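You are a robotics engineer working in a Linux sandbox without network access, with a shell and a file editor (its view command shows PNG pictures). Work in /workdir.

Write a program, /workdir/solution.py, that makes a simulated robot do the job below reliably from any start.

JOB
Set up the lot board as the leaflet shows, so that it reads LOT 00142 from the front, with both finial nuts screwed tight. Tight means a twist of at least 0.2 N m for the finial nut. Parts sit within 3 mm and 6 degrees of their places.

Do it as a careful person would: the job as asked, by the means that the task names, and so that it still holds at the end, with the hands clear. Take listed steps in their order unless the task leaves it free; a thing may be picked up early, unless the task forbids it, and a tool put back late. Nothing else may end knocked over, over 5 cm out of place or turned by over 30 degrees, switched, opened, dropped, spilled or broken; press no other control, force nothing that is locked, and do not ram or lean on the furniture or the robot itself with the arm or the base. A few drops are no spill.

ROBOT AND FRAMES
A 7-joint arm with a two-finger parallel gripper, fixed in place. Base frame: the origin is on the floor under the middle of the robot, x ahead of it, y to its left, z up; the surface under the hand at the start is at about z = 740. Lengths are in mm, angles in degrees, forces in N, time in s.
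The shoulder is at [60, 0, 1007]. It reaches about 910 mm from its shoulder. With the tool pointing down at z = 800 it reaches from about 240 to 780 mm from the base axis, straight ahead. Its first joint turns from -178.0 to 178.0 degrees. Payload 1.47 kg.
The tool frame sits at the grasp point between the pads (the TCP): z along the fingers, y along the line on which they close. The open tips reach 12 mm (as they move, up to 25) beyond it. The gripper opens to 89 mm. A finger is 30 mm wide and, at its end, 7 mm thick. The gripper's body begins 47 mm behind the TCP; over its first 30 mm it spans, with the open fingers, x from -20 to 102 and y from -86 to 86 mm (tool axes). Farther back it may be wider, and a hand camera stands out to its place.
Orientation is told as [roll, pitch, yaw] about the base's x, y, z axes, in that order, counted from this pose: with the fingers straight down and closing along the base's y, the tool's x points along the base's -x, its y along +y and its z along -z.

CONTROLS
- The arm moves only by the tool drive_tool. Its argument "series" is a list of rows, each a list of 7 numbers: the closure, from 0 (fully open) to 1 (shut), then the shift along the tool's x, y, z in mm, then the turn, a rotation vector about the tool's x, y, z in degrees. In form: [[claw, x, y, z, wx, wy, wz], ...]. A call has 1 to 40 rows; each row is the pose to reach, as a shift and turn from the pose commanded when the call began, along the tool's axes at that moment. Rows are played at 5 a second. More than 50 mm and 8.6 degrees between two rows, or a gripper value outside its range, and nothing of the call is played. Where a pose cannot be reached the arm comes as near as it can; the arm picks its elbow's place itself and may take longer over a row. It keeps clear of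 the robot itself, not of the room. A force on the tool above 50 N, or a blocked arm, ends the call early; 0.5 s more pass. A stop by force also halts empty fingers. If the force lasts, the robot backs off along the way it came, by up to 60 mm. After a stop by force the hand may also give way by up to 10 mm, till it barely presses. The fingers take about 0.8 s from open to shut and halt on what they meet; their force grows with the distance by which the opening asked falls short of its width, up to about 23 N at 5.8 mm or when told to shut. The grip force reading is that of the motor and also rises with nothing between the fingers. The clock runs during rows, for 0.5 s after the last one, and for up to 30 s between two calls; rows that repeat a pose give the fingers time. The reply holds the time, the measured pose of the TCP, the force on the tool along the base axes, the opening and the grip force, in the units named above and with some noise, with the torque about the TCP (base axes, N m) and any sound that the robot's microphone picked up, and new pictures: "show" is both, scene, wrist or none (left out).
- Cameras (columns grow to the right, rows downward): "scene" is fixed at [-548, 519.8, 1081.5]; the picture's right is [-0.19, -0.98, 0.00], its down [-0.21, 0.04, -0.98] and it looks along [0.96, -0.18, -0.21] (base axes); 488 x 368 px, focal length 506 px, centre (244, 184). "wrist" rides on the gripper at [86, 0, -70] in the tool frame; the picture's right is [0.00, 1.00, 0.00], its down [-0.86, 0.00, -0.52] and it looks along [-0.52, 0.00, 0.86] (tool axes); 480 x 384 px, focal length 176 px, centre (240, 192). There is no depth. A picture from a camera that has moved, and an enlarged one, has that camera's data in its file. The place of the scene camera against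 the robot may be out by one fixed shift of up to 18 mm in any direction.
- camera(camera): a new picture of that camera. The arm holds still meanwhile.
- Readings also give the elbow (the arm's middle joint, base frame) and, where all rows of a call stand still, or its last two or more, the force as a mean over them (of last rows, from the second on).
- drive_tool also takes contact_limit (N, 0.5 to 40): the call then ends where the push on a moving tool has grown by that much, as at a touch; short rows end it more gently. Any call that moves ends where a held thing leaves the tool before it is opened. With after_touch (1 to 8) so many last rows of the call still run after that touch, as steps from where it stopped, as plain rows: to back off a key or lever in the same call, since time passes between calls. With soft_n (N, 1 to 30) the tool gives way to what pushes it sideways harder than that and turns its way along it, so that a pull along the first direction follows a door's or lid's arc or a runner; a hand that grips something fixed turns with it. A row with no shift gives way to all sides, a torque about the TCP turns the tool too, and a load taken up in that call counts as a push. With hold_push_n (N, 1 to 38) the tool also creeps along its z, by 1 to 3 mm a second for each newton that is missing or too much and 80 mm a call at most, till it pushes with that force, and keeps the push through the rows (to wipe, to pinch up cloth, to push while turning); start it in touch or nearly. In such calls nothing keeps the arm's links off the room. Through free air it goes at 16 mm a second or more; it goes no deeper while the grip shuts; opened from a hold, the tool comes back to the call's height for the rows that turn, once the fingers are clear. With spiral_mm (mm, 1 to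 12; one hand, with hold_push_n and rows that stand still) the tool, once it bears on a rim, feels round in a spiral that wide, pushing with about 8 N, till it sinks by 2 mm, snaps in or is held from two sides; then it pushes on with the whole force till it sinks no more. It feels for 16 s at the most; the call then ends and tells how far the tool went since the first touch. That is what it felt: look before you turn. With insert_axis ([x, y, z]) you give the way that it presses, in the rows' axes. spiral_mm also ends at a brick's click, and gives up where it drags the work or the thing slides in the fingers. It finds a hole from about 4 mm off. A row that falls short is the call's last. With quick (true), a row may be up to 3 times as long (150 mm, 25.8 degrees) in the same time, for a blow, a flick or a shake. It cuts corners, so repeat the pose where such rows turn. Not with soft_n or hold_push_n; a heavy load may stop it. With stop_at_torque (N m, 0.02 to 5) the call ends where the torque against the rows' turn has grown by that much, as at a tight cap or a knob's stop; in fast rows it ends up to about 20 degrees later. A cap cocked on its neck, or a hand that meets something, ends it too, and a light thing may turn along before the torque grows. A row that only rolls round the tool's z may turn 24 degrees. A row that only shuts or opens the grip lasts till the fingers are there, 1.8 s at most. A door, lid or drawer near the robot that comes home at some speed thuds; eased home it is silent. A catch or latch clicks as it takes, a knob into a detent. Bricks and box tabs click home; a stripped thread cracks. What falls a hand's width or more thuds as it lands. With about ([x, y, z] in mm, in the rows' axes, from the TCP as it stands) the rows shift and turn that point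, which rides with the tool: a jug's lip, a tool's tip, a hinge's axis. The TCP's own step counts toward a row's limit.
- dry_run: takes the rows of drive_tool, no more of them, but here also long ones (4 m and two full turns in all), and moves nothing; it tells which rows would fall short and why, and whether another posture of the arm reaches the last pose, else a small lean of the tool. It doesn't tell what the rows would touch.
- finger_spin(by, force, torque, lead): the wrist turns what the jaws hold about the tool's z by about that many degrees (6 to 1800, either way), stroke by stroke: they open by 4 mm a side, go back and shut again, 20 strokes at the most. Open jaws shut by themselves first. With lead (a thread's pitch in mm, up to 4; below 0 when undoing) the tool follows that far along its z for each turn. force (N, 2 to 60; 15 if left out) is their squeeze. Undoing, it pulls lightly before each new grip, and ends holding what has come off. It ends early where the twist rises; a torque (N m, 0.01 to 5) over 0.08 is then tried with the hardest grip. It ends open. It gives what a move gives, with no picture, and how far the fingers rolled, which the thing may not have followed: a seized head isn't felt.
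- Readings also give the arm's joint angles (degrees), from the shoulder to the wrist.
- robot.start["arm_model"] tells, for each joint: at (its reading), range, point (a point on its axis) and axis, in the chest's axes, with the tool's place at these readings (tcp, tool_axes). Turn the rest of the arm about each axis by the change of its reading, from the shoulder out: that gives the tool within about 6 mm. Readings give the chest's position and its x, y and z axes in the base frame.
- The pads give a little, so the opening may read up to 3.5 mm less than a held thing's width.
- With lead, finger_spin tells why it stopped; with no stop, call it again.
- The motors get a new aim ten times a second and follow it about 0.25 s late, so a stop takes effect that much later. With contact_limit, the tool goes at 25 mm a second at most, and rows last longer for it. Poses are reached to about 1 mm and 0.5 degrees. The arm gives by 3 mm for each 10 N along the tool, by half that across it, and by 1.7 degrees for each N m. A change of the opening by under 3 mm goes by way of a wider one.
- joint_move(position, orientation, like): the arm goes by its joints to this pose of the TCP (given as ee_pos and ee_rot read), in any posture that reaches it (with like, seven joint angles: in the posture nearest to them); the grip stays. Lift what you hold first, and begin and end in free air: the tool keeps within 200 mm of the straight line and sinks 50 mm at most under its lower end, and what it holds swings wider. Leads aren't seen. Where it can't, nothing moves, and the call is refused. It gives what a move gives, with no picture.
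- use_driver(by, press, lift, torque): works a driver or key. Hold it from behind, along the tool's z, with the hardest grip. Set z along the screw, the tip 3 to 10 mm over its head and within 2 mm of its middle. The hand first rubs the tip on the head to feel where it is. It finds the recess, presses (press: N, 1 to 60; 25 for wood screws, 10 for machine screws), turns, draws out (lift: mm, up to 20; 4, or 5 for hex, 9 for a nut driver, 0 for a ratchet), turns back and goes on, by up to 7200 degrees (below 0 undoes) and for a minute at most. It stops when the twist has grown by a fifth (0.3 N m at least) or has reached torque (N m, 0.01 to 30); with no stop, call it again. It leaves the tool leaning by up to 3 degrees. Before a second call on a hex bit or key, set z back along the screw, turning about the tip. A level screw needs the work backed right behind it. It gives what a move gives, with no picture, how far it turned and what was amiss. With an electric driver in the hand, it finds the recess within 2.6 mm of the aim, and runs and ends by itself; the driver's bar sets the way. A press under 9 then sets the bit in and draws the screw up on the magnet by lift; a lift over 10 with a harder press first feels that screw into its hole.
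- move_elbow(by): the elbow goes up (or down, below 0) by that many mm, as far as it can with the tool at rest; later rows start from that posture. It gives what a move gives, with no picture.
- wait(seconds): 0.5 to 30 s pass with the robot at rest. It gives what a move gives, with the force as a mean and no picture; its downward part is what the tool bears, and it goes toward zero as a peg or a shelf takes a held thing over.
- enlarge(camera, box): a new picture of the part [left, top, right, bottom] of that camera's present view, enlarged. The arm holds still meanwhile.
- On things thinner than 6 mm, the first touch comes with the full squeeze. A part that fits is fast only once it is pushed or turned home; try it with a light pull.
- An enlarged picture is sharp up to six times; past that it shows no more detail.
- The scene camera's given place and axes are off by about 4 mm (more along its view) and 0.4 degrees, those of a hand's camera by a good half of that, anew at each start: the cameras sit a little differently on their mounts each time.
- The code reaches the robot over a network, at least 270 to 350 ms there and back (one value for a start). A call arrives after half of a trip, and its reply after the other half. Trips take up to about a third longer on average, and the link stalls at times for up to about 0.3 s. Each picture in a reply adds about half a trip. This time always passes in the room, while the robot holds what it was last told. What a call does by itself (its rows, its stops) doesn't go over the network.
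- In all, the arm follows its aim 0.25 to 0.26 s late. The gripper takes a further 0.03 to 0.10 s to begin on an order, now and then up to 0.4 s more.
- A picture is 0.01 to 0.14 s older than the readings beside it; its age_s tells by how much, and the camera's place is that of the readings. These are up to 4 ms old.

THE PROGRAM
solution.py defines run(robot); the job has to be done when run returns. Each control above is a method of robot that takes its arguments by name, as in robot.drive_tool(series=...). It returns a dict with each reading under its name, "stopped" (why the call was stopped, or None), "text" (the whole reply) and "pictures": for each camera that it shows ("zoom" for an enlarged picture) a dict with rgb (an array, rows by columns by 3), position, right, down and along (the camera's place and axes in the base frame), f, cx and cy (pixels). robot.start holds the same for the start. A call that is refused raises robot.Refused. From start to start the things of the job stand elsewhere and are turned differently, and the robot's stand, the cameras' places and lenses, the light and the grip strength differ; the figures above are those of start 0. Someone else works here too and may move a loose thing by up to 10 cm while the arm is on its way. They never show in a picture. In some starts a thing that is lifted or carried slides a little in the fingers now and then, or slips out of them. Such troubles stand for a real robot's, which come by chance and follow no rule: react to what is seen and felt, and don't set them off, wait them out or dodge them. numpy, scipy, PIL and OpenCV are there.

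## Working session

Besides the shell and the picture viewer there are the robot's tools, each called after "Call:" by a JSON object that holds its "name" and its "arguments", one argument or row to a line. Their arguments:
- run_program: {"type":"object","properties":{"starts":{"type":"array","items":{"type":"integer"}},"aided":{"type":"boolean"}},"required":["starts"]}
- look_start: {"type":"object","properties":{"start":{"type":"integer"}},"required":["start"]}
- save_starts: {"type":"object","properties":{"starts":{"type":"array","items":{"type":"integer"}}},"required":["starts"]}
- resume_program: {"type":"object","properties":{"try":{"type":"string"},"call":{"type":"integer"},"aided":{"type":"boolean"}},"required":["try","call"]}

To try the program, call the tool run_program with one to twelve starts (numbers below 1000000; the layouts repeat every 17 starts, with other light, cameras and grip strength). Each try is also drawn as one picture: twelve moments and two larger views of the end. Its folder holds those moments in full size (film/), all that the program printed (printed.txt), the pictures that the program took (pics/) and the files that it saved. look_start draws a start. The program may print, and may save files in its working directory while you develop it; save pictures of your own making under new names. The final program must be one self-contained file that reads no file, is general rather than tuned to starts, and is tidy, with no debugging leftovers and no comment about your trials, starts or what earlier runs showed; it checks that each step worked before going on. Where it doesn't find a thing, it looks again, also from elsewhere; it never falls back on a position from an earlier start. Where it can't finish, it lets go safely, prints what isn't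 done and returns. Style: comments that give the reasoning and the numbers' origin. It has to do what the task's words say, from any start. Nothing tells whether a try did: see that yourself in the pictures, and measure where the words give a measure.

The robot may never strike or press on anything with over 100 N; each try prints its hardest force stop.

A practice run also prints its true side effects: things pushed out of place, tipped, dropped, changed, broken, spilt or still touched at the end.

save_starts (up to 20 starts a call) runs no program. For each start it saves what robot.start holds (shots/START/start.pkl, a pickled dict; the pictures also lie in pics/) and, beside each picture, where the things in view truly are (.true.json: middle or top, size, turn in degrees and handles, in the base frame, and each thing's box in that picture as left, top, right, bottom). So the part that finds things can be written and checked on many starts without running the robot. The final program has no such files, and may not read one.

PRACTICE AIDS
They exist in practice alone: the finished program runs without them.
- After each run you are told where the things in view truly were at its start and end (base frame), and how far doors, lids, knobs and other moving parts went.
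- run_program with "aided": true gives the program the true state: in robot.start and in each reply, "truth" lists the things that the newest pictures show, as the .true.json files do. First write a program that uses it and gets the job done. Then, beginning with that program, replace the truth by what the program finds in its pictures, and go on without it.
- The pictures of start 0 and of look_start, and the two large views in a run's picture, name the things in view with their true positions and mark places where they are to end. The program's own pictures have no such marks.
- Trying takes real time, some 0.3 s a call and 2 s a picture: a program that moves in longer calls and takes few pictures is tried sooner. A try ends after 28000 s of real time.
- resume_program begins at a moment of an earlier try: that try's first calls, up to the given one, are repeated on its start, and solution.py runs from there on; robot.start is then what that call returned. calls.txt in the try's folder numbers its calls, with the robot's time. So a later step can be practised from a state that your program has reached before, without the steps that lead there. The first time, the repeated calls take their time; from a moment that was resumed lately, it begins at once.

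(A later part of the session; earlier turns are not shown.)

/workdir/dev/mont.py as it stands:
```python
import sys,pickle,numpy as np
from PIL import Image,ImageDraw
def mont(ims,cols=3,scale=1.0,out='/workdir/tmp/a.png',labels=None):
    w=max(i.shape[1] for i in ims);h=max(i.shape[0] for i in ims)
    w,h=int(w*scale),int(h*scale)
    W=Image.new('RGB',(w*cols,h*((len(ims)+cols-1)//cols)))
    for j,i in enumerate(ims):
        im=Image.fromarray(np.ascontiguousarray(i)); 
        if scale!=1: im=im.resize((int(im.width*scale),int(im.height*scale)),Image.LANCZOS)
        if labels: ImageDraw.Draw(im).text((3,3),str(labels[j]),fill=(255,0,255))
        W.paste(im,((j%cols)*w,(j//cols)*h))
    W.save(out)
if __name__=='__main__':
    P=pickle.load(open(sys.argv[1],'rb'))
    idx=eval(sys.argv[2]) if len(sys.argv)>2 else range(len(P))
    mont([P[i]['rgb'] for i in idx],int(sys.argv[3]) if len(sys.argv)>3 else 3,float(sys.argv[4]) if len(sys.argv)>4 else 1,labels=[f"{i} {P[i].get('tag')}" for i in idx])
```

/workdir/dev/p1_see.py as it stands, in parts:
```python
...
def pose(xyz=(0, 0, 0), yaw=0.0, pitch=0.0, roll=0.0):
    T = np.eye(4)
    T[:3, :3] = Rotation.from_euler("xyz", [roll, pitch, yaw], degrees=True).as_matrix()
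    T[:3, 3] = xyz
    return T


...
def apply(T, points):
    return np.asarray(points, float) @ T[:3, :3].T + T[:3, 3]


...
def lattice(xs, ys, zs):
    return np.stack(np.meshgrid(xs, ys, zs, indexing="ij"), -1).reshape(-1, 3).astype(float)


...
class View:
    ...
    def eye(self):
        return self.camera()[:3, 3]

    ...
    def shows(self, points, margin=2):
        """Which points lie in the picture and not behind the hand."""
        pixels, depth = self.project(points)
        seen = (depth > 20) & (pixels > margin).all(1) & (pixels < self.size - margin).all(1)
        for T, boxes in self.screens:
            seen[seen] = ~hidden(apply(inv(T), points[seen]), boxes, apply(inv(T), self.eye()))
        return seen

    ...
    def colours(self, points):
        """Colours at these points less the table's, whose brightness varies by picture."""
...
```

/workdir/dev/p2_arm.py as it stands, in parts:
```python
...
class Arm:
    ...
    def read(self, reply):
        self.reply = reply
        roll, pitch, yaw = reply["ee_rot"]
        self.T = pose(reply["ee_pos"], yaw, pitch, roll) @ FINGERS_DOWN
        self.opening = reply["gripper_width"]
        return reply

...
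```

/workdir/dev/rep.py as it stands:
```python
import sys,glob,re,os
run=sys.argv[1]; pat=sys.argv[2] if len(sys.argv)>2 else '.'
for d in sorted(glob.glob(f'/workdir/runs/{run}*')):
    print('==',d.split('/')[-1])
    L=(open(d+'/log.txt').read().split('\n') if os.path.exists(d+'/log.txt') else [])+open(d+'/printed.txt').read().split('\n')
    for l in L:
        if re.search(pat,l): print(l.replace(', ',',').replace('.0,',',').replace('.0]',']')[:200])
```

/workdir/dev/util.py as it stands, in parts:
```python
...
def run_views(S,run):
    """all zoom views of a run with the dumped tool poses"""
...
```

```bash
cd /workdir && sed -n 400,780p dev/p3_job.py
```

```text
            return total + 60 * (1 + grip[2, 2]) + 2 * grip[2, 3] + 3 * np.hypot(*grip[:2, 3])
        grip = min(grips, key=cost)
        note('  grip', part.name, grip[2, 3], grip[2, 2], cost(grip) - 2 * grip[2, 3], self.clearance(apply(part.T @ grip, hand_hull(opening)), skip), 'roll', wrist_roll(part.T @ grip), None if place is None else wrist_roll(place @ grip))
        return grip

    def views_of(self, part):
        views = [self.arm.look(apply(part.T, corners(part.bounds)), 15)]
        if part.shape is BAR:
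            holes = apply(part.T, lattice([-STUD_X, STUD_X], [0], [BAR_H]))
            views += [self.arm.look([hole], 26) for hole in holes[views[0].shows(holes)]]
        if part.shape is TILE:
            views[0].screens += [(T, holder_shape(places, [x for _, x in tiles]).boxes)
                                 for T, places, tiles in self.holders] + [(self.frame, self.board().boxes)]
        return views

    def lose(self, part, why):
        part.lost = True
        raise Trouble(f"the {part.name} {why}")

    def stands_near(self, part):
        """Fits the part, from a place that is good to some 10 mm, in pictures from above."""
        views = self.views_of(part)
        T, support = fit_near(views, part.shape, part.T, ON_TABLE if part.shape is BAR else UPRIGHT,
                              (5, 3, 2, 1), (0, -7, 7), (0, -5, 5))
        top = {TILE: lattice(np.arange(-17, 18, 2), [-1, 1], [TILE_H]),
               BAR: lattice(np.arange(-130, 131, 4), [-8, 8], [BAR_H]),
               NUT: lattice([-6, 0, 6], [-6, 0, 6], [25])}[part.shape]
        colour = share(views, apply(T, top), part.material)
        note('  measure', part.name, tell(T), support, colour, six_of(inv(part.T) @ T)[[0, 1, 5]], 'true', true_off(self.arm, T, part))
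        if support < (0.48 if part.shape is BAR else 0.55) or colour < 0.3:      # wood shows its edges less
            return False
        part.T = T
        return True

    def pick(self, part, grip):
        """Measures a standing part and takes it."""
        arm, yaw = self.arm, yaw_of(part.T @ grip)
        if part.shape is BAR:
            holes = [self.sight(hole_centre, part.T @ shift(x, 0, BAR_H), yaw) for x in (-STUD_X, STUD_X)]
            if any(hole is None for hole in holes) or abs(np.linalg.norm(holes[0] - holes[1]) - 2 * STUD_X) > 3:
                self.lose(part, "isn't where it was")
            note('  holes', np.linalg.norm(holes[0] - holes[1]), six_of(inv(part.T) @ between(*holes))[[0, 1, 5]], 'true', true_off(arm, between(*holes), part))
            part.T = between(*holes)
        else:
            self.look_down([part.T[:3, 3]], apply(part.T, corners(part.bounds)), yaw)
            if not self.stands_near(part):
                self.lose(part, "isn't where it was")
        self.approach(part, part.T @ grip, part.thickness)
        # A last look with the fingertips just over the part, in case it has been moved.
        # The bar's ends don't show from there.
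        T, support = fit(self.views_of(part), part.shape, part.T, ACROSS if part.shape is BAR else UPRIGHT, (3, 2, 1))
        note('  last look', support, six_of(inv(part.T) @ T)[:2])
        if support < 0.45 or gap(T, part.T) > 2.5:
            self.lose(part, "has moved")
        self.grasp(part, part.T @ grip, part.thickness)

    def approach(self, part, goal, width):
        """Brings the fingers, open by 8 mm on each side, to 40 mm over a grip."""
        self.arm.open_to(width + 16)
        self.travel(goal)
        if self.arm.line(raised(goal, 40), 10, contact_limit=5):
            self.blocked.append(goal)
            self.lose(part, "has something in the way over it")

    def grasp(self, part, goal, width):
        arm = self.arm
        arm.settle(raised(goal, 38), within=1.0)
        if arm.line(goal, 5, contact_limit=4) and arm.T[2, 3] > goal[2, 3] + 2:
            self.blocked.append(goal)
            self.lose(part, "was in the fingers' way")
        arm.settle(goal)
        arm.open_to(0)
        note('  gripped', arm.opening, six_of(inv(goal) @ arm.T), arm.reply['wrist_force'])
        if not part.thickness - 4 < arm.opening < width + 2:
            arm.open_to(width + 16)
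            self.lose(part, "wasn't between the fingers")
        # The pads centre and square the part across themselves; the rest stays as it stood.
        off = six_of(inv(arm.T) @ goal) * [1, 0, 1, 0, 1, 0]
        part.in_hand, arm.load, arm.held_at = nudge(off) @ inv(goal) @ part.T, part, arm.opening
        if part.shape is NUT:       # it can't have slid yet, so what shows is the look's error
            part.look_error = self.seen_height() or 0.0
        arm.free_line(raised(arm.T, 30), 6)

    def seen_height(self):
        """How far over its known place in the fingers the nut shows; None if it doesn't show."""
        arm, nut = self.arm, self.arm.load
        T = arm.T @ nut.in_hand
        views = [arm.look(apply(T, corners(nut.bounds) - [0, 0, 6]), 12)]
        views[0].screens.pop()
        slid, support = fit(views, NUT, T, SLIDING, (3, 2, 1))
        far, far_support = fit_near(views, NUT, T, SLIDING, (3, 2, 1), zs=(-4, -8, -12, -16))
        note('  held', nut.name, six_of(inv(T) @ slid)[2], support, 'far', six_of(inv(T) @ far)[2], far_support, arm.opening, 'true', true_off(arm, T, nut))
        if far_support > support + 0.15:        # shadows have edges too
            slid, support = far, far_support
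        return (inv(T) @ slid)[2, 3] if support > 0.5 else None

    def measure_held(self):
        """Allows for the nut's sliding down in the fingers. Tiles and bar find their depth by touch."""
        nut, seen = self.arm.load, self.seen_height()
        # A look is off by up to 2.5 mm, but repeats to 1 mm within one grip.
        if seen is not None and seen - nut.look_error < -1.5:
            nut.in_hand = nut.in_hand @ shift(z=seen - nut.look_error)

    def carry(self, spot, area, slack=0.0):
        """Carries the load over its spot on the frame, measuring the frame on the way."""
        arm = self.arm
        # The bar would hide the frame, so it first stops a little short of it.
        near = np.sign(apply(inv(self.frame), (*SHOULDER, 0))[1])
        aside = shift(y=45 * near if arm.load.shape is BAR else 0)
        self.travel(self.frame @ aside @ spot @ inv(arm.load.in_hand))
        if not self.check_frame(area, slack):
            self.find_frame_again()
            raise Trouble("the frame wasn't where it had been seen")
        if arm.load.shape is NUT:
            self.measure_held()
        note('  true', true_off(arm, arm.T @ arm.load.in_hand, arm.load))
        self.travel(self.frame @ spot @ inv(arm.load.in_hand))

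    def height_over(self, place):
        return (self.arm.T @ self.arm.load.in_hand)[2, 3] - place[2, 3]

    def lower(self, place, top, keys, to=-6.0):
        """Lowers the load onto its place, which it first meets at the height top.

        keys are the points of the load that must be in line. Returns the height left.
        """
        arm = self.arm
        goal = place @ inv(arm.load.in_hand)
        touched = arm.line(raised(goal, top + 14), 10, contact_limit=5)     # if so, it hangs lower
        above = at_height(goal, arm.T[2, 3] + 6) if touched else raised(goal, top + 12)
        arm.settle(above, apply(arm.load.in_hand, keys), 0.4)
        note('  aim', touched, (apply(arm.T @ arm.load.in_hand, keys) - apply(place, keys))[:, :2])
        arm.ease(raised(goal, to))
        note('  lowered', self.height_over(place), (apply(arm.T @ arm.load.in_hand, keys) - apply(place, keys))[:, :2], arm.reply['wrist_force'], arm.reply['ft_torque'])
        return self.height_over(place)

    def release(self, opening):
        self.arm.load = None
        self.arm.open_to(opening)
        self.arm.free_line(raised(self.arm.T, 40), 10)

    def put_back(self):
        """Sets the load down where it was picked up."""
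        part = self.arm.load
        self.travel(part.T @ inv(part.in_hand))
        self.lower(part.T, HOLDER_TOP, [(0, 0, 0)])
        self.release(self.arm.held_at + 16)

    def press_home(self, top):
        """Presses lightly on a part's top with the shut fingers; returns how far it stands too high."""
        arm = self.arm
        touch = hand(top[:3, 3] + [0, 0, tip_reach(0)], yaw_of(arm.T))
        if np.linalg.norm((touch - arm.T)[:2, 3]) > 40:
            touch = min((touch @ pose(yaw=turn) for turn in range(0, 360, 30)),
                        key=lambda T: self.strain(T, 0, ["frame"]))
            self.travel(touch)
        arm.open_to(0)
        if not arm.line(raised(touch, 12), 10, contact_limit=5):
            arm.line(raised(touch, -6), 2, contact_limit=5)
        height = apply(arm.T, (0, 0, tip_reach(0)))[2] - top[2, 3]
        note('  pressed', height, arm.reply['wrist_force'])
        arm.free_line(raised(arm.T, 20))
        return height

    # ------------------------------------------------------------ fallen and moved parts
    def screened(self, view, part):
        """The view without the things that hide the part or could be taken for it."""
        low = 0 if part.shape is BAR else 27        # a small part may lie on the frame's base or a holder
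        view.screens += [(T, [low_high]) for T, low_high in self.obstacles([part]) if low_high[1, 2] > low]
        return view

    def hunt(self, part):
        """Looks for a part from above: where it was last, then all over the table."""
        last = apply(part.T, part.bounds.mean(0))
        # A tile that stands may show too little for a patch.
        if part.shape is TILE and last[2] < TABLE + TILE_H and self.examine(part, last * [1, 1, 0] + [0, 0, TABLE]):
            return
        middle, tried = polar(self.frame)[1], []
        grid = [from_polar(r, middle + turn, TABLE) for r in (380, 600) for turn in (-45, -15, 15, 45)]
        area = np.prod(np.sort(np.ptp(part.bounds, axis=0))[1:])        # of its largest side
        for spot in [part.T[:3, 3], *sorted(grid, key=lambda spot: np.linalg.norm(spot - part.T[:3, 3]))]:
            with suppress(Trouble):
                self.look_down(np.linspace(spot, from_polar(420, middle, TABLE), 8)[:4], [spot], height=400)
                view = self.screened(self.arm.look(), part)
                patches = [patch for patch in find_patches(view, part.material, view.eye(), 300, 2)
                           if 0.1 < 4 * len(patch) / area < 2 and self.on_table(patch.mean(0))]
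                note('  patches', *[np.r_[patch.mean(0)[:2], 4 * len(patch)].round() for patch in patches])
                for near in [patch.mean(0) for patch in patches[:3]]:
                    if sum(np.linalg.norm(near - other) < 30 for other in tried) < 2:
                        tried.append(near)
                        if self.examine(part, near):
                            return
        raise Trouble(f"the {part.name} isn't to be seen")

    def on_table(self, point):
        return apply(inv(self.table_edge), point)[1] > 0 and all(apply(inv(T), point)[1] < 40 for T in self.walls)

    def examine(self, part, near):
        """Sees a point from three sides; tells whether the part lies there, and finds how."""
        radius, bearing = polar(shift(*near))
        views, easiest = [], bearing + 180 * (radius > 480)
        large = part.shape is BAR
        for side in (-100, 0, 100):
            self.look_down([near + pose(yaw=easiest + side + turn)[:3, 0] * 110 for turn in (0, -25, 25)],
                           near + lattice([-1, 0, 1], [-1, 0, 1], [0]) * 150 * large, height=400 if large else 303)
            views.append(self.screened(self.arm.look(None if large else [near], 85), part))
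        T = self.measure_fallen_bar(views, near) if large else fit_loose(views, part.shape, part.material, near)
        if T is None:
            return False
        note('  examine', part.name, apply(T, part.bounds.mean(0)), T[2, :3], 'true', true_off(self.arm, T, part))
        if part.shape is NUT:       # it is round, so its x may as well be level
            T = T @ pose(yaw=np.degrees(np.arctan2(T[2, 0], -T[2, 1])))
        part.T = rested(T, part.shape)
        return True

    def measure_fallen_bar(self, views, near):
        """The first views may show only an end, so the whole bar is then seen from both its sides."""
        middle = bar_middle(views, near)
        axis = apply(middle, lattice(np.arange(-160, 161, 40), [0], [0]))
        for side in (-1, 1):
            with suppress(Trouble):
                self.look_down(apply(middle, lattice([0, -40, 40], [110 * side, 60 * side], [0])), axis)
                views.append(self.screened(self.arm.look(axis, 30), self.bar))
        return fit_loose_bar(views, middle)

    def read_face(self, tile):
        """Turns the tile's pose to match its digit. Face down, which end is its top stays a guess."""
        readings = []
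        for T in sorted((tile.T, tile.T @ ABOUT_TURN), key=lambda T: polar(T @ shift(y=-100))[0]):
            if T[2, 1] > 0.4:       # this face is underneath, so it has the digit unless the other has
                readings.append((INKED, T))
            elif all(ink <= INKED for ink, _ in readings):
                points = apply(T, corners(tile.bounds))
                self.look_down(apply(T, lattice([0, -40, 40], [-140, -100], [TILE_H / 2])), points)
                view = self.arm.look(points, 8)
                seen = inv(T) @ fit([view], TILE, T, (0, 2), (2, 1))[0]
                readings += [(stroke_ink(view, T @ seen @ turn, tile.material), T @ turn)
                             for turn in (np.eye(4), END_OVER_END)]
        note('  face', np.array([ink for ink, _ in readings]))
        tile.T = max(readings, key=lambda reading: reading[0])[1]

    def read_plate(self, bar):
        """Turns the bar's pose to match its letters. Face down, which edge is its top stays a guess.

        Tells whether they showed.
        """
        for T in sorted((bar.T, bar.T @ ABOUT_TURN), key=lambda T: abs(polar(T @ shift(y=-120))[0] - 450)):
            if T[2, 1] > 0.5:
                bar.T = T
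                continue
            letters = apply(T, corners(box(22, (-BAR_T / 2, 0), (0, BAR_H))))
            for x in (0, 70):       # from one place they may be hidden, or lost in glare
                with suppress(Trouble):
                    self.look_down(apply(T, lattice([x, -x], [-140, -100], [BAR_H / 2])), letters)
                    upright = letters_upright(self.arm.look(letters, 25), T)
                    if upright is not None:
                        bar.T = T if upright else T @ pose((0, 0, BAR_H), pitch=180)
                        return True
        return False

    def free_spots(self):
        """A few places on the table that have bare table round them."""
        self.look_down([from_polar(400, polar(self.frame)[1], TABLE)], height=420)
        view = self.arm.look()
        plan = Plan([view], view.eye(), 330)
        bare = np.pad(cv2.medianBlur(np.uint8(plan.maps(0, "table")[0] > 0.3), 3), 1)
        room = CELL * cv2.distanceTransform(bare, cv2.DIST_L2, 5)[1:-1, 1:-1].ravel()
        # A tile that topples reaches 72 mm; the arm is most at ease some 480 mm out.
        score = np.minimum(room, 75) - abs(np.linalg.norm(plan.cells[:, :2] - SHOULDER, axis=1) - 480) / 8
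        spots = []
        for _ in range(8):
            spots.append(plan.cells[score.argmax()])
            note('  spot', spots[-1], room[score.argmax()])
            score[np.linalg.norm(plan.cells - spots[-1], axis=1) < 40] = -np.inf
        return spots

    def leaning_strain(self, T, width, part, wanted):
        """A leaning wrist also twists the arm if it comes near the shoulder or far round."""
        return (self.strain(T, width + 16, [part], wanted) + 100 * self.was_blocked(T)
                + (max(0, 380 - stretch(T)) ** 2 / 60 + (wrist_roll(T) / 40) ** 2) * np.hypot(*T[:2, 2]))

    def plan_tip(self, part):
        """For a fallen tile or nut: a grip on its sides, the width, and the pose at which to let go.

        Where the hand has room to lean, it leans over by a right angle, which stands the part
        up. Otherwise it lays the part flat, for a better grip next time.
        """
        plans = []
        for T in [part.T @ pose(yaw=turn) for turn in range(0, 360, 15 if part.shape is NUT else 360)]:
            for goal, width, area in side_grips(part.shape, T):
                if self.clearance(apply(goal, hand_hull(width + 16)), [part]) < 1:
                    continue
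                strain = self.leaning_strain(goal, width, part, 15) + 300 / area + 100 * abs(goal[2, 1])
                for cost, rest in RESTS[part.shape]:
                    end = shift(z=TABLE) @ rest @ inv(T) @ goal
                    drop = max(0, TABLE + 1 - fingertips(end, width)[:, 2].min())
                    if drop < 1 and over_table(raised(end, drop), width + 16):
                        plans.append((strain + cost + 10 * (goal[2, 2] + end[2, 2]),
                                      goal, width, rest[1, 2], raised(end, drop)))
        if not plans:
            raise GiveUp(f"the {part.name} has fallen where it can't be gripped")
        cost, goal, width, lying, end = min(plans, key=lambda plan: plan[0])
        # A part that is laid down needs room for the grip that will stand it up.
        poses = [end] + [hand((0, 0, TABLE + 35), -90 * lying, -30)] * round(abs(lying))
        place = min((pose((*spot[:2], 0), yaw) for spot in self.free_spots() for yaw in range(0, 360, 15)),
                    key=lambda place: sum(self.leaning_strain(place @ T, width, part, 30) for T in poses))
        note('  tip', cost, width, 'leans', np.degrees(np.arccos(-0.9999 * np.array([goal[2, 2], end[2, 2]]))), 'lying', lying, 'roll', wrist_roll(goal), wrist_roll(place @ end), 'end', tell(place @ end), stretch(place @ end), np.array([self.leaning_strain(place @ T, width, part, 30) for T in poses]))
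        return goal, width, place @ end

    def take_fallen(self, part, goal, width):
        try:
            self.approach(part, goal, width)
        except Trouble:
            self.blocked.append(goal)
            raise
        self.grasp(part, goal, width)
        note('  joints', self.arm.reply['joint angles'], 'true', true_off(self.arm, self.arm.T @ part.in_hand, part))

    def touch_down(self, end):
        arm = self.arm
        if not arm.line(raised(end, 8), 10, contact_limit=4):
            arm.settle(raised(end, 6))
            arm.line(raised(end, -3), 1, contact_limit=2.5)
        note('  joints', arm.reply['joint angles'], six_of(inv(end) @ arm.T), arm.opening, arm.reply['wrist_force'])
        arm.load.T = arm.T @ arm.load.in_hand

    def move_fallen(self, part, goal, width, end):
        self.take_fallen(part, goal, width)
        self.travel(end)
        self.touch_down(end)
        self.release(width + 16)

    def roll_strain(self, place, spare, side, yaw, width, height):
        """How bad a place is for rolling the bar over to one side and gripping it again there."""
        ground = apply(place, lattice(np.arange(-160, 161, 20), [side * width / 2, -side * (width / 2 + height)], [5]))
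        poses = [place @ T for T in rolling(side, yaw, width, height)]
        poses.append(place @ shift(y=-side * (width + height) / 2) @ pinch(2, yaw, 0, height))
        room = min(self.clearance(ground, [self.bar]), apply(inv(self.table_edge), ground)[:, 1].min() - 10)
        if room < spare or any(self.clearance(apply(T, hand_hull(width + 16)), [self.bar]) < spare + 3 for T in poses):
            return np.inf
        return max(0, 20 - room) ** 2 / 5 + max(self.leaning_strain(T, width, self.bar, 25) for T in poses)

    def bar_places(self):
        """Places along the table's near edge, out to the holders' ends, where the hand may lean over that edge."""
        ends = np.vstack([apply(inv(self.table_edge) @ T, lattice([-1, 1], [0], [0]) * holder_length(places) / 2)
                          for T, places, _ in self.holders])[:, 0]
        return [self.table_edge @ pose((x, y, 0), yaw + about) for about in (0, 180) for x, y, yaw in lattice(
            np.linspace(ends.min() + 130, ends.max() - 130, 13), np.arange(50, 201, 30), np.arange(-45, 46, 15))]

    def right_bar(self, bar, known):
        """Rolls the bar a quarter turn towards upright, or else moves it to where there is room.

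        known tells whether its letters have been read; if not, either way round will do.
        """
        arm = self.arm
        turn = max((0, 90, 180, -90), key=lambda turn: (bar.T @ pose(roll=turn))[2, 2])
        width, height = (BAR_H, BAR_T) if turn % 180 else (BAR_T, BAR_H)
        here = bar.T @ pose((0, 0, BAR_H / 2), roll=turn) @ shift(z=-height / 2)       # under its lowest face
        ways = [(side, yaw, width, height) for side in ((turn // 90,) if known and turn != 180 else (-1, 1))
                for yaw in (0, 180)]

        def easiest(place):
            # A new place needs 3 mm more, as the bar won't come to lie exactly there.
            return min((self.roll_strain(place, 2 if place is here else 5, *way), way) for way in ways)

        place = min(self.bar_places(), key=lambda place: easiest(place)[0])
        if easiest(place)[0] == np.inf:
            raise GiveUp("there is no room to stand the header bar up")
        note('  right', turn, here[2, 3], easiest(here)[0], easiest(place)[0], tell(place))
        flat = abs(here[2, 3] - TABLE) < 0.1 and here[2, 2] > 0.9999
        if flat and ways[0][0] and easiest(here)[0] < easiest(place)[0] + 60:
            goal, end, out = (here @ T for T in rolling(*easiest(here)[1]))
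            self.take_fallen(bar, goal, width)
            arm.free_line(raised(end, 20))
            self.touch_down(end)
            arm.load = None
            arm.open_to(width + 5)      # any wider, the lower finger would press on the table
            arm.free_line(out, 4)
            note('  out', arm.reply['wrist_force'], arm.reply['joint angles'])
            arm.free_line(raised(out, 40))
            return arm.free_line(raised(goal, 80))
```

```bash
cd /workdir && sed -n 780,1145p dev/p3_job.py
```

```text
            return arm.free_line(raised(goal, 80))
        self.move_bar(bar, place)

    def move_bar(self, bar, place):
        """Lays the bar down at a place. If it is rolled askew, the pads square it as they shut."""
        x, y, z = bar.T[:3, 0]
        level = pose(apply(bar.T, (0, 0, BAR_H / 2)), *np.degrees([np.arctan2(y, x), -np.arcsin(z)]))
        _, across, up = apply(inv(level) @ bar.T, BAR.hull).T
        here, width = level @ shift(z=up.min()), np.ptp(across)
        # The pads must reach 12 mm below the outermost edges. Such a shallow grip, and
        # one that leans by 12 degrees, keep the hand further from the frame.
        high = max(2, min(up[side * across > width / 2 - 6].max() for side in (-1, 1)) - up.min() - 12)
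        grips = [pose(roll=roll) @ pinch(low, yaw, 0, width, x) for x in range(-75, 76, 25) for yaw in (0, 180)
                 for low, roll in ((2, 0), (high, 0), (high, -12), (high, 12))]
        grips = [grip for grip in grips if self.clearance(apply(here @ grip, hand_hull(width + 16)), [bar]) > 1]
        if not grips:
            raise GiveUp("the header bar has fallen where it can't be gripped")
        grip = min(grips, key=lambda grip: sum(self.leaning_strain(T @ grip, width, bar, 15) for T in (here, place))
                   + np.linalg.norm(grip[:3, 3] * [0.5, 1, 2]))
        note('  move', grip[:3, 3], width, high, self.clearance(apply(here @ grip, hand_hull(width + 16)), [bar]))
        self.move_fallen(bar, here @ grip, width, place @ grip)

    def stands_at(self, part, T):
        self.look_down([T[:3, 3]])
        was, part.T = part.T, T
        # From above, the frame's own edges and colour could pass for the bar's.
        if not (self.read_plate if part.shape is BAR else self.stands_near)(part):
            part.T = was
        return part.T is not was

    def recover(self, part, seats):
        """Finds a part that has fallen or been moved, and leaves it standing.

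        seats are poses into which it may have fallen.
        """
        for _ in range(6):
            self.arm.open_to(FULL_OPENING)
            seated = any(self.stands_at(part, T) for T in seats if np.linalg.norm((T - part.T)[:2, 3]) < 40)
            if not seated:
                self.hunt(part)
            if part.shape is TILE:
                self.read_face(part)
            known = part.shape is not BAR or self.read_plate(part)
            hull = hand_hull(part.thickness + 16)
            room = max(self.clearance(apply(part.T @ grip, hull), [part]) for grip in part.grips)
            if known and part.T[2, 2] > 0.9999 and (seated or room > 2):
                part.lost = False
                return
            if part.shape is BAR:
                self.right_bar(part, known)
            else:
                self.move_fallen(part, *self.plan_tip(part))
        raise Trouble(f"the {part.name} won't stand")

    # ------------------------------------------------------------ tiles
    def find_tile(self, digit):
        """Looks at the holders from the side until one shows the digit's tile and its face."""
        if self.holders_lost:
            self.find_holders_again()
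        order = sorted(range(len(self.holders)), key=lambda k: digit not in dict(self.holders[k][2]))
        for k in order:
            T, places, tiles = self.holders[k]
            near = np.sign(apply(inv(T), (*SHOULDER, 0))[1])
            for side in (130 * near, 90 * near, -90 * near):
                self.look_down(apply(T, lattice([-40, 0, 40], [side], [0])),
                               apply(T, lattice(np.linspace(-0.5, 0.5, 9) * holder_length(places), [0], [0, 78])))
                view = self.arm.look(apply(T, corners(box(holder_length(places) / 2, 25, (0, 78)))), 12)
                T, support, tiles = fit_holder([view], T, places, [x for _, x in tiles])
                note(' holder', tell(T), support, [(d, int(x)) for d, x in tiles])
                if support < 0.3:
                    self.holders_lost = True
                    raise Trouble("a tile holder isn't where it was")
                self.holders[k] = T, places, tiles
                if digit not in dict(tiles):
                    break
                x = dict(tiles)[digit]
                facing = tile_facing(view, T @ shift(x, 0, HOLDER_FLOOR))
                if facing is not None:
                    tiles.remove((digit, x))
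                    return tile_part(digit, facing)
        return None

    def find_holders_again(self):
        for k, (T, places, _) in enumerate(self.holders):
            def finder(plan):
                plan.take(self.frame, 165, 48)
                return next((h for h in find_holders(plan) if h[1] == places), None)
            self.holders[k] = self.search("tile holder", T, finder)
        self.holders_lost = False

    def seat(self, slot):
        return self.frame @ shift(slot_x(slot), 0, SLOT_FLOOR)

    def fetch_tile(self, slot):
        """Takes the slot's tile from its holder or from where it has got to, unless it is in the slot."""
        digit = NUMBER[slot]
        self.arm.open_to(FULL_OPENING)
        if self.tile and self.tile.lost and self.tile.in_hand is None:      # gone before it was gripped
            self.tile, self.holders_lost = None, True
        if self.tile is None:
            self.tile = self.find_tile(digit)
        if self.tile is None:
            self.holders_lost = True
            self.tile = self.find_tile(digit) or missing(tile_part(digit, self.frame))
        tile = self.tile
        if tile.lost:
            grooves = [T @ shift(x, 0, HOLDER_FLOOR) for T, places, _ in self.holders
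                       for x in apply(inv(T), tile.T[:3, 3])[:1] if abs(x) < holder_length(places) / 2]
            self.recover(tile, [self.seat(k) for k in range(5) if k not in self.filled] + grooves)
        if not same_place(tile.T, self.seat(slot)):
            self.pick(tile, self.choose_grip(tile, self.seat(slot)))

    def insert_tile(self, slot):
        arm, x, depth = self.arm, slot_x(slot), SLOT_MOUTH - SLOT_FLOOR
        self.carry(shift(x, 0, SLOT_FLOOR), box((x - 60, x + 60), 48, (15, 72)))
        # The fingertips stop 4 mm over the mouth, and the slot guides the tile the rest of the way.
        tips = fingertips(inv(arm.load.in_hand), TILE_T)[:, 2].min()
        # The mouth leaves 2.5 mm each way; along the slot the tile's place in the pads is least sure.
        for along in (0, 2, -2, 4, -4):
            place = self.seat(slot) @ shift(along)
            if self.lower(place, depth, [(-20, 0, 0), (20, 0, 0)], depth + 4 - tips) < depth - 10:
                self.tile.T = self.seat(slot)
                return self.release(TILE_T + 12)
            arm.free_line(raised(arm.T, 15), 10)
        self.put_back()         # it may have turned in the pads
        self.lose(self.tile, "doesn't go into its slot")

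    def set_tile(self, slot):
        if not self.arm.load:
            self.fetch_tile(slot)
        if self.arm.load:
            self.insert_tile(slot)
        height = self.press_home(self.seat(slot) @ shift(z=TILE_H))
        if height < -2:
            self.lose(self.tile, "isn't in its slot")
        if height > 2:
            self.tile.T = raised(self.seat(slot), max(height, 4))
            raise Trouble(f"the {self.tile.name} sticks in its slot")
        self.filled.add(slot)
        self.tile = None

    def read_board(self):
        """Reads the number from the front, and sets a tile again if it doesn't show its digit."""
        points = apply(self.frame, corners(box(125, 3, (SLOT_FLOOR, POST_TOP))))
        self.look_down(apply(self.frame, lattice([0, -40, 40], [-130, -100], [0])), points)
        view = self.arm.look(points, 8)
        for slot, digit in enumerate(NUMBER):
            ink = max(stroke_ink(view, self.seat(slot) @ shift(*play), digit)
                      for play in lattice([-3, -1.5, 0, 1.5, 3], [0], [-6, -3, 0, 3]))      # seen steeply
            note('  reads', digit, ink)
            if ink < INKED:
                self.filled.discard(slot)
                self.tile = missing(tile_part(digit, self.seat(slot)))
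                self.tile.in_hand = np.eye(4)
                self.persist(self.set_tile, slot)

    # ------------------------------------------------------------ header bar
    def fetch_bar(self, spot):
        """Takes the bar, unless it has fallen onto the studs."""
        bar = self.bar
        self.arm.open_to(FULL_OPENING)
        if bar.lost:
            self.recover(bar, [self.frame @ spot])
        if same_place(bar.T, self.frame @ spot):
            return
        for side in sorted((-120, 120), key=lambda y: abs(polar(bar.T @ shift(y=y))[0] - 400)):
            self.look_down(apply(bar.T, [(0, side, 0)]), apply(bar.T, lattice(np.arange(-160, 161, 40), [0], [14])))
            if not self.stands_near(bar):
                self.lose(bar, "isn't where it was")
            facing = bar_facing(self.arm.look(apply(bar.T, corners(box(78, 11, (0, 28)))), 5), bar.T)
            if facing is not None:
                break
        else:
            raise Trouble("the header bar's LOT plate doesn't show")
        bar.T = facing
        grip = self.choose_grip(bar, self.frame @ spot)
        studs = [self.sight_stud(x, yaw_of(self.frame @ grip)) for x in (-STUD_X, STUD_X)]
        note('  studs', np.linalg.norm(studs[0] - studs[1]), six_of(inv(self.frame) @ between(*studs))[[0, 1, 5]])
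        self.frame = between(*studs)
        self.pick(bar, grip)

    def start_bar(self, spot):
        """Brings both holes 6 mm over the studs; tells whether that worked.

        An end that rests on its stud gives a torque of 0.3 N m at that depth. Any deeper, it
        would tilt the bar in the pads till the other end jams.
        """
        arm, top = self.arm, STUD_TOP - POST_TOP
        studs = lattice([-STUD_X, STUD_X], [0], [0])
        held_up = np.ones(2)
        for along, across in ((0, 0), (0, 2), (0, -2), (2, 0), (-2, 0)):    # the chamfers catch 1.5 mm
            aim = between(*apply(self.frame, studs + lattice([along], across * held_up, [0])))
            height = self.lower(aim @ spot, top, studs, top - 6)
            tilting = arm.reply["ft_torque"] @ self.frame[:3, 1]
            note('  borne', tilting)
            if height < top - 4 and abs(tilting) < 0.15:
                return True
            if abs(tilting) > 0.15 and (along, across) == (0, 0):
                held_up = np.array([tilting > 0, tilting < 0])
            arm.free_line(raised(arm.T, 14), 10)
        return False

    def mount_bar(self, spot):
        arm = self.arm
        self.carry(spot, box(70, 48, (15, 72)), 8.0)
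        if not self.start_bar(spot):
            self.put_back()         # it may have tilted in the pads, which the table puts right
            raise Trouble("the header bar doesn't go over the studs")
        arm.ease(raised(arm.T, -6 - self.height_over(self.frame @ spot)))
        note('  lowered', self.height_over(self.frame @ spot))
        self.release(BAR_T + 16)
        self.bar.T = self.frame @ spot

    def set_bar(self):
        spot = shift(z=POST_TOP)
        if not self.arm.load:
            self.fetch_bar(spot)
        if self.arm.load:
            self.mount_bar(spot)
        top = self.frame @ spot @ shift(z=BAR_H)
        height = self.press_home(top)
        if height > 2:          # pressing on each end frees a bar that sticks askew
            height = [self.press_home(top @ shift(x)) for x in (-115, 115, 0)][-1]
        if height < -2:
            self.lose(self.bar, "isn't on the studs")
        if height > 2:
            raise Trouble("the header bar sticks on the studs")
        self.bar, self.bar_on = None, True

    # ------------------------------------------------------------ nuts
    def fetch_nut(self, x, spot):
        """Takes a nut, unless it has fallen onto its stud."""
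        nut, seat = self.nut, self.frame @ spot @ shift(z=THREAD)
        self.arm.open_to(FULL_OPENING)
        if nut.lost:
            self.recover(nut, [seat])
        if gap(nut.T, seat) < 3:
            return
        stud = self.sight_stud(x, yaw_of(self.frame @ spot))
        self.frame = shift(*stud - apply(self.frame, (x, 0, STUD_TOP))) @ self.frame
        grip = self.choose_grip(nut)
        turn = pose(yaw=yaw_of(grip))
        nut.T = nut.T @ turn
        self.pick(nut, inv(turn) @ grip)

    def on_thread(self, place):
        """On the thread the nut stands 5.7 mm under the stud's top, on the chamfer 2.7 at most."""
        limit = STUD_TOP - POST_TOP - BAR_H - 4
        if self.height_over(place) > limit:
            self.measure_held()     # it may only have slid again
        return self.height_over(place) <= limit

    def lift_off(self):
        """Lifts the nut off its stud, unless it has caught the thread; tells whether it came."""
        arm, was = self.arm, self.arm.T
        for _ in range(12):
            arm.drive([raised(arm.T, 2)] * 2)
            note('  caught', arm.T[2, 3] - was[2, 3], arm.reply['wrist_force'])
            if arm.reply["wrist_force"][2] < -3.3:      # the nut weighs 1 N, the frame's end 4 N more
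                arm.free_line(was, 1)
                return False
        return True

    def start_nut(self, x, spot):
        """Sets the nut over the stud's tip, where its thread begins."""
        arm, nut, top = self.arm, self.nut, STUD_TOP - POST_TOP - BAR_H
        self.carry(spot, box((x - 50, x + 50), 50, (0, POST_TOP)), 6.0)
        if arm.opening < arm.held_at - 2:
            self.put_back()
            self.lose(nut, "has slid till it hangs by its ball")
        place = self.frame @ spot
        self.lower(place, top, [(0, 0, 0)])
        if not self.on_thread(place):
            arm.drive([arm.T] * 3, hold_push_n=8, spiral_mm=3, insert_axis=(-arm.T[2, :3]).tolist())
            note('  spiral', self.height_over(place), arm.reply['wrist_force'], arm.reply['stopped'])
        if not self.on_thread(place) and self.lift_off():
            self.put_back()
            self.lose(nut, "doesn't go over its stud")
        # Where the nut now is, the stud is.
        self.frame = shift(*(arm.T @ nut.in_hand - place)[:2, 3]) @ self.frame
        nut.T, arm.load = self.frame @ spot @ shift(z=THREAD), None
        arm.open_to(NUT_D + 8)

    def spin_nut(self, seat, height, by):
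        """Turns the nut that stands so high over its seat; tells whether the twist rose to TWIST."""
        arm, turns = self.arm, by / 360
        # The hand follows the thread down, but must never get so low that the
        # fingertips rub on the bar, since that would feel like a tight nut.
        arm.free_line(hand(seat[:3, 3] + [0, 0, NUT_GRIP + max(height, turns * PITCH)], yaw_of(arm.T)), 5)
        reply = arm.ask(self.robot.finger_spin, by=by, force=15, torque=TWIST, lead=PITCH if by > 0 else -PITCH)
        arm.claw = 1 - arm.opening / FULL_OPENING
        note('  spin', [l for l in reply['text'].split('\n') if not re.match('time_s|ee_|wrist_f|grip|finger_f|elbow|chest|joint', l)], tell(arm.T), arm.opening, reply['time_s'])
        return "torque asked for" in reply["text"]

    def tighten_nut(self, seat):
        arm, height = self.arm, THREAD
        if gap(arm.T, seat) > 50:
            arm.open_to(NUT_D + 8)
            self.travel(min((hand(seat[:3, 3], yaw_of(seat) + turn) for turn in range(0, 360, 30)),
                            key=lambda T: self.strain(raised(T, NUT_GRIP), NUT_D, ["frame", self.nut])))
        for _ in range(3):
            # Three times two turns take up the thread; the rest is for finding its start.
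            tight = any(self.spin_nut(seat, height - 2 * k * PITCH, 720) for k in range(6))
            self.release(NUT_D + 16)
            height = self.press_home(seat @ shift(z=NUT_H))
            if tight and abs(height) < 2:
                return
            if height < -2:
                self.lose(self.nut, "has come off its stud")
            arm.open_to(NUT_D + 8)
            if tight:       # stiff while still high: it has started askew, so back it off
                self.spin_nut(seat, height, -360)
        raise GiveUp("a finial nut doesn't screw down")

    def set_nut(self, x):
        # The nut is round, so the hand may arrive at any yaw: along the bar, camera inwards.
        spot = pose((x, 0, POST_TOP + BAR_H), 180 * (x < 0))
        self.nut = self.nut or min(self.nuts, key=lambda nut: gap(nut.T, self.frame @ spot) + 1000 * nut.lost)
        if not self.arm.load:
            self.fetch_nut(x, spot)
        if self.arm.load:
            self.start_nut(x, spot)
        self.tighten_nut(self.frame @ spot)
        self.nuts.remove(self.nut)
        self.nut = None

    # ------------------------------------------------------------ the whole
    def persist(self, step, *args):
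        """Does a step, with more tries after a trouble."""
        for _ in range(8):
            try:
                if self.arm.load and self.arm.load.lost:        # still held by its sides
                    self.put_back()
                return step(*args)
            except Trouble as why:
                print(f"Trying again: {why}.")
                note('TROUBLE', why, tell(self.arm.T), self.arm.reply['time_s'])
        raise GiveUp("the step has failed eight times")

    def stand_clear(self):
        """Sets down what the hand holds, and takes it away from the things."""
        arm = self.arm
        if arm.load:
            with suppress(Trouble):
                self.put_back()
        with suppress(Trouble):
            if arm.load:        # no way back, so onto whatever is below
                arm.line(at_height(arm.T, TABLE), 10, contact_limit=4)
                self.release(arm.held_at + 16)
            self.survey_view(polar(arm.T if self.frame is None else self.frame)[1])


def run(robot):
    job = Job(robot)
    steps = [("finding the things", job.survey), ("measuring the frame", job.calibrate),
             *[(f"tile {digit} in slot {slot + 1}", job.set_tile, slot) for slot, digit in enumerate(NUMBER)],
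             ("reading the number", job.read_board), ("the header bar", job.set_bar),
             ("the left finial nut", job.set_nut, -STUD_X), ("the right finial nut", job.set_nut, STUD_X)]
    try:
        while steps:
            job.persist(*steps[0][1:])
            steps.pop(0)
        print(f"Done: the board reads LOT {NUMBER}, and both finial nuts are tight.")
    except GiveUp as why:
        print(f"Stopped: {why}. Not done: {', '.join(step[0] for step in steps)}.")
    job.stand_clear()
```

```bash
cd /workdir && cat dev/util.py; python3 dev/rep.py 048_start145 'holder|measure|TROUBLE|ink' | cut -c1-220 | head -50
```

```text
import glob,json,os,pickle,numpy as np
from PIL import Image
from mont import mont
def load(run,skip_scene=True):
    out=[]
    d=(glob.glob(f'/workdir/runs/{run}') or glob.glob(f'/workdir/runs/{run}*'))[0]
    for f in sorted(glob.glob(d+'/pics/*.png'),key=lambda f:int(os.path.basename(f).split('_')[0])):
        if skip_scene and 'scene' in f: continue
        c=json.load(open(f[:-4]+'.json'))
        for k in ('position','right','down','along'): c[k]=np.array(c[k],float)
        c['rgb']=np.array(Image.open(f).convert('RGB')); c['tag']=os.path.basename(f)[:-4]
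        out.append(c)
    return out
import cv2
from scipy.spatial.transform import Rotation as Rot
def Rz(a): return Rot.from_euler('z',a,degrees=True).as_matrix()
def proj(c,P):
    d=np.asarray(P,float)-c['position']; z=d@c['along']
    return np.stack([c['cx']+c['f']*(d@c['right'])/z,c['cy']+c['f']*(d@c['down'])/z],-1)
def ortho(c,o,ax,ay,xr,yr,s,grid=10):
    xs=np.arange(xr[0],xr[1],1/s); ys=np.arange(yr[1],yr[0],-1/s)
    P=o+xs[None,:,None]*ax+ys[:,None,None]*ay
    uv=proj(c,P).astype(np.float32)-0.5
    im=cv2.remap(c['rgb'],uv[...,0],uv[...,1],cv2.INTER_CUBIC)
    im=(255*(im/255.)**0.7).astype(np.uint8)
    for x in range(int(np.ceil(xr[0]/grid))*grid,int(xr[1]),grid):
        u=int((x-xr[0])*s); im[::6,u]=(0,255,255); cv2.putText(im,str(x),(u+1,10),0,0.35,(0,255,0))
    for y in range(int(np.ceil(yr[0]/grid))*grid,int(yr[1]),grid):
        v=min(int((yr[1]-y)*s),im.shape[0]-1); im[v,::6]=(0,255,255); cv2.putText(im,str(y),(1,v-1),0,0.35,(0,255,0))
    return im
def truth(start):
    T={}
    for c in ('scene','wrist'):
        for t in json.load(open(f'/workdir/shots/{start%17}/pics/000_{c}.true.json'))['things']:
            T[(t['name'],tuple(t['centre']))]=t
    out={}
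    for t in T.values(): out.setdefault(t['name'].replace('number ','').replace(' tile','').replace('lot board ','').replace('finial ','').replace(' bar',''),[]).append((np.array(t['centre']),t['yaw']))
    return out
SURV=[(s,f'008_start{s}/') for s in (0,1,2)]+[(s,f'009_start{s}/') for s in (20,21,22,23,24,25,26,27,28,30,32,33)]
def views_of(S,pics,optics=None,opening=89):
    optics=optics or S.Optics()
    MOUNT=np.eye(4); MOUNT[:3]=np.c_[[0,1,0],[-.8563,0,-.5166],[-.5166,0,.8563],[86,0,-70]]
    V=[]
    for c in pics:
        v=S.View(c,np.eye(4),opening,optics); v=S.View(c,v.given@np.linalg.inv(MOUNT),opening,optics); v.rgb=c['rgb']; V.append(v)
    return V
def draw(S,v,items):
    im=(255*(v.rgb/255.)**.8).astype(np.uint8)
    for shape,T in items:
        P,_=shape.outline(S.apply(S.inv(T),v.eye())); W=S.apply(T,P); W=W[v.shows(W)]
        for u,w in v.project(W)[0]: im[int(w),int(u)]=(0,255,255); im[int(w)-1,int(u)]=(0,0,255)
    return im
def run_views(S,run):
    """all zoom views of a run with the dumped tool poses"""
    d=glob.glob(f'/workdir/runs/{run}*')[0]
    D=pickle.load(open(glob.glob(d+'/**/dump.pkl',recursive=True)[0],'rb'))
    P=[c for c in load(os.path.basename(d)) if 'zoom' in c['tag']]
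    o=S.Optics(); o.mount=D[-1]['mount'].copy(); o.tint=D[-1]['tint']
    V=[]
    for c,e in zip(P,D):
        v=S.View(c,e['tool'],e['opening'],o); v.rgb=c['rgb']; v.tag=c['tag']; v.e=e; V.append(v)
    return V
def recal(S,run):
    V=run_views(S,run); s=int(run.split('start')[1].strip('/')); T=truth(s); F=S.pose((*T['frame'][0][0][:2],740),T['frame'][0][1])
    n=[i for i,v in enumerate(V) if abs(v.tool[2,3]-1170)>3 and abs(v.tool[2,3]-1200)>3][0]
    V[0].optics.mount=np.zeros(6)
    F,sup=S.fit(V[n:n+8],S.frame_shape(),F,reaches=(6,5,4,3,2,1.5,1),calibrate=True)
    return V,F,T,n+8
== 048_start145
holders ([655,173,740,116],4,[('0',-84),('9',-27),('2',28),('1',83)]) ([193,582,740,138],3,[('7',-55),('4',57)])
 holder [656.88,174.95,740,116.22] 0.68 [('0',-83),('9',-28),('2',29),('1',84)]
ink 0.23 False
  measure tile 0 [694.13,100.07,746,-63.78] 1.0 0.97 [0.64,0.33,0] true None
 holder [657.13,175.05,740,116.28] 0.65 [('9',-29),('2',28),('1',84)]
 holder [193.19,584.02,740,137.9] 0.67 [('7',-56),('7',0),('4',56)]
found again tile holder
found again tile holder
 holder [192.27,584.47,740,137.98] 0.73 [('7',-57),('0',0),('4',56)]
ink 0.26 False
  measure tile 0 [192.44,584.55,746,-42.02] 1.0 0.0 [0.07,0.17,-0] true None
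TROUBLE the tile 0 isn't where it was [236.1,544.4,949.8,-42] 179.5
found again tile holder
found again tile holder
 holder [192.11,584.55,740,137.97] 0.69 [('7',-57),('0',0),('4',56)]
ink 0.26 False
  measure tile 0 [192.26,584.53,746,-42.03] 1.0 0.0 [0.13,0.09,-0] true None
TROUBLE the tile 0 isn't where it was [237.1,544.6,949.9,-42.23] 208.7
found again tile holder
found again tile holder
 holder [657.09,175.22,740,116.22] 0.64 [('9',-29),('2',28),('1',84)]
 holder [192.26,584.17,740,137.99] 0.67 [('7',-57),('0',0),('4',56)]
ink 0.26 False
  measure tile 0 [192.22,584.39,746,-42.01] 1.0 0.0 [-0.17,0.14,0] true None
TROUBLE the tile 0 isn't where it was [237.2,544.2,949.2,-41.48] 245.1
found again tile holder
found again tile holder
 holder [656.9,175.43,740,116.22] 0.68 [('9',-29),('2',28),('1',84)]
 holder [192.44,584.09,740,137.97] 0.66 [('7',-57),('0',0),('4',56)]
ink 0.26 False
  measure tile 0 [192.32,584.51,746,-42.03] 1.0 0.21 [-0.37,0.23,-0] true None
TROUBLE the tile 0 isn't where it was [236.7,544.9,949.2,-42.18] 281.6
found again tile holder
found again tile holder
 holder [657.1,175.27,740,116.22] 0.69 [('9',-29),('2',28),('1',84)]
 holder [192.32,584.31,740,137.99] 0.64 [('7',-57),('7',-1),('4',56)]
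found again tile holder
found again tile holder
 holder [192.44,584.3,740,137.95] 0.67 [('7',-56),('0',0),('4',56)]
ink 0.26 False
  measure tile 0 [192.23,584.33,746,-42.05] 1.0 0.33 [-0.18,-0.12,0] true None
 holder [657.45,174.91,740,116.27] 0.63 [('9',-28),('2',28),('1',85)]
ink 0.13 False
  measure tile 1 [620.15,250.69,746,-63.73] 1.0 1.0 [0.53,0.09,0] true None
 holder [192.23,584.33,740,137.95] 0.73 [('7',-56),('4',56)]
ink 0.23 False
  measure tile 4 [151.01,622.05,746,-42.05] 1.0 1.0 [0.12,0.39,-0] true None
 holder [656.85,175.26,740,116.21] 0.71 [('9',-28),('2',29)]
ink 0.14 False
```

```bash
cd /workdir && python3 dev/rep.py 048_start143 'stand up|SHORT|TROUBLE|STOP' | cut -c1-700 | head -20; ls runs/048_start143 | head; grep -n "" runs/048_start143/calls.txt | head -5
```

```text
== 048_start143
SHORT time_s: 114.5
TROUBLE the arm fell short of a pose [371.7,452.7,966.8,-57.3] 114.5
stand up [175.1,-54.8,-88.7,94.3,-55,88.1,-33.4] 514.64
SHORT time_s: 115.7
stand up [36.1,63.3,84.6,78.5,-48.1,80.1,-55.6] 566.73
stand up [-54.8,-41,110.4,70.5,20.4,87.7,75.8] 592.75
calls.txt
dump.pkl
film
film.png
log.txt
pics
printed.txt
solution.py
1:1 1.3 s drive_tool
2:2 3.1 s drive_tool
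3:3 6.3 s joint_move
4:4 8.4 s drive_tool
5:5 8.8 s enlarge
```

```bash
cd /workdir/dev && cat > t30.py <<'EOF'
import sys,glob,re
import numpy as np
from util import *
import importlib.util
src=open('p1_see.py').read()
import types
S=types.ModuleType('S'); S.note=lambda *a:None; exec(src,S.__dict__)
# colours of tile tops / faces from all dev runs, via truth at start
def things(run):
    txt=open(run+'/printed.txt').read()
    return txt
rows=[]
for run in sorted(glob.glob('/workdir/runs/0[34][3-9]_start*')+glob.glob('/workdir/runs/04[048]_start*')):
    n=int(run.split('/')[-1][:3])
    if n not in (33,34,38,39,44,48): continue
    s=int(run.split('start')[1])
    try: V=run_views(S,run.split('/')[-1])
    except Exception as e: print(run,e); continue
    log=open(run+'/log.txt').read()
    # measured tiles
    ms=re.findall(r'measure tile (\d) \[([^\]]*)\] ([\d.]+) ([\d.]+)',log)
    seen=set()
    for d,p,sup,col in ms:
        p=np.array(eval(p))
        key=(d,round(p[0]/20),round(p[1]/20))
        if float(sup)<0.8 or key in seen or abs(p[2]-746)>1: continue
        seen.add(key)
        T=S.pose(p[:3],p[3])
        top=S.apply(T,S.lattice(np.arange(-17,18,2),[-1,1],[72]))
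        for v in V:
            if v.e['load'] is None and v.shows(top).all() and v.f>600 and np.linalg.norm(v.eye()[:2]-p[:2])<25 and abs(v.eye()[2]-1043)<5:
                c=np.median(v.colours(top),0); rows.append((s,d,*c,*v.optics.tint)); break
import pickle; pickle.dump(rows,open('/workdir/tmp/tops.pkl','wb'))
R=np.array([r[2:] for r in rows if r[1]=='0']); ss=[r[0] for r in rows if r[1]=='0']
print(len(R)); print(np.percentile(R,[0,2,10,50,90,98,100],axis=0).round(2))
for k in np.argsort(-np.hypot(R[:,1],R[:,2]))[:10]: print(ss[k],R[k].round(2),np.hypot(R[k,1],R[k,2]).round(2))
EOF
python3 t30.py
```

```text
173
[[ 0.29 -0.25 -0.2   4.58  0.08  0.19]
 [ 0.32 -0.15 -0.13  4.58  0.08  0.19]
 [ 0.38 -0.08 -0.12  4.72  0.1   0.2 ]
 [ 0.45 -0.07 -0.11  4.88  0.13  0.23]
 [ 0.51 -0.06 -0.09  5.01  0.18  0.27]
 [ 0.56 -0.06 -0.07  5.09  0.23  0.3 ]
 [ 0.57 -0.06 -0.05  5.16  0.25  0.31]]
145 [ 0.33 -0.25 -0.2   5.09  0.25  0.27] 0.32
145 [ 0.33 -0.25 -0.2   5.09  0.25  0.27] 0.32
145 [ 0.42 -0.19 -0.12  5.09  0.25  0.27] 0.22
145 [ 0.42 -0.19 -0.12  5.09  0.25  0.27] 0.22
79 [ 0.39 -0.1  -0.15  5.08  0.13  0.24] 0.18
113 [ 0.42 -0.11 -0.13  5.05  0.14  0.27] 0.17
116 [ 0.47 -0.1  -0.13  4.72  0.15  0.21] 0.17
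114 [ 0.46 -0.1  -0.13  5.05  0.18  0.22] 0.16
109 [ 0.43 -0.1  -0.13  5.    0.13  0.24] 0.16
94 [ 0.44 -0.09 -0.13  5.01  0.16  0.24] 0.16
```

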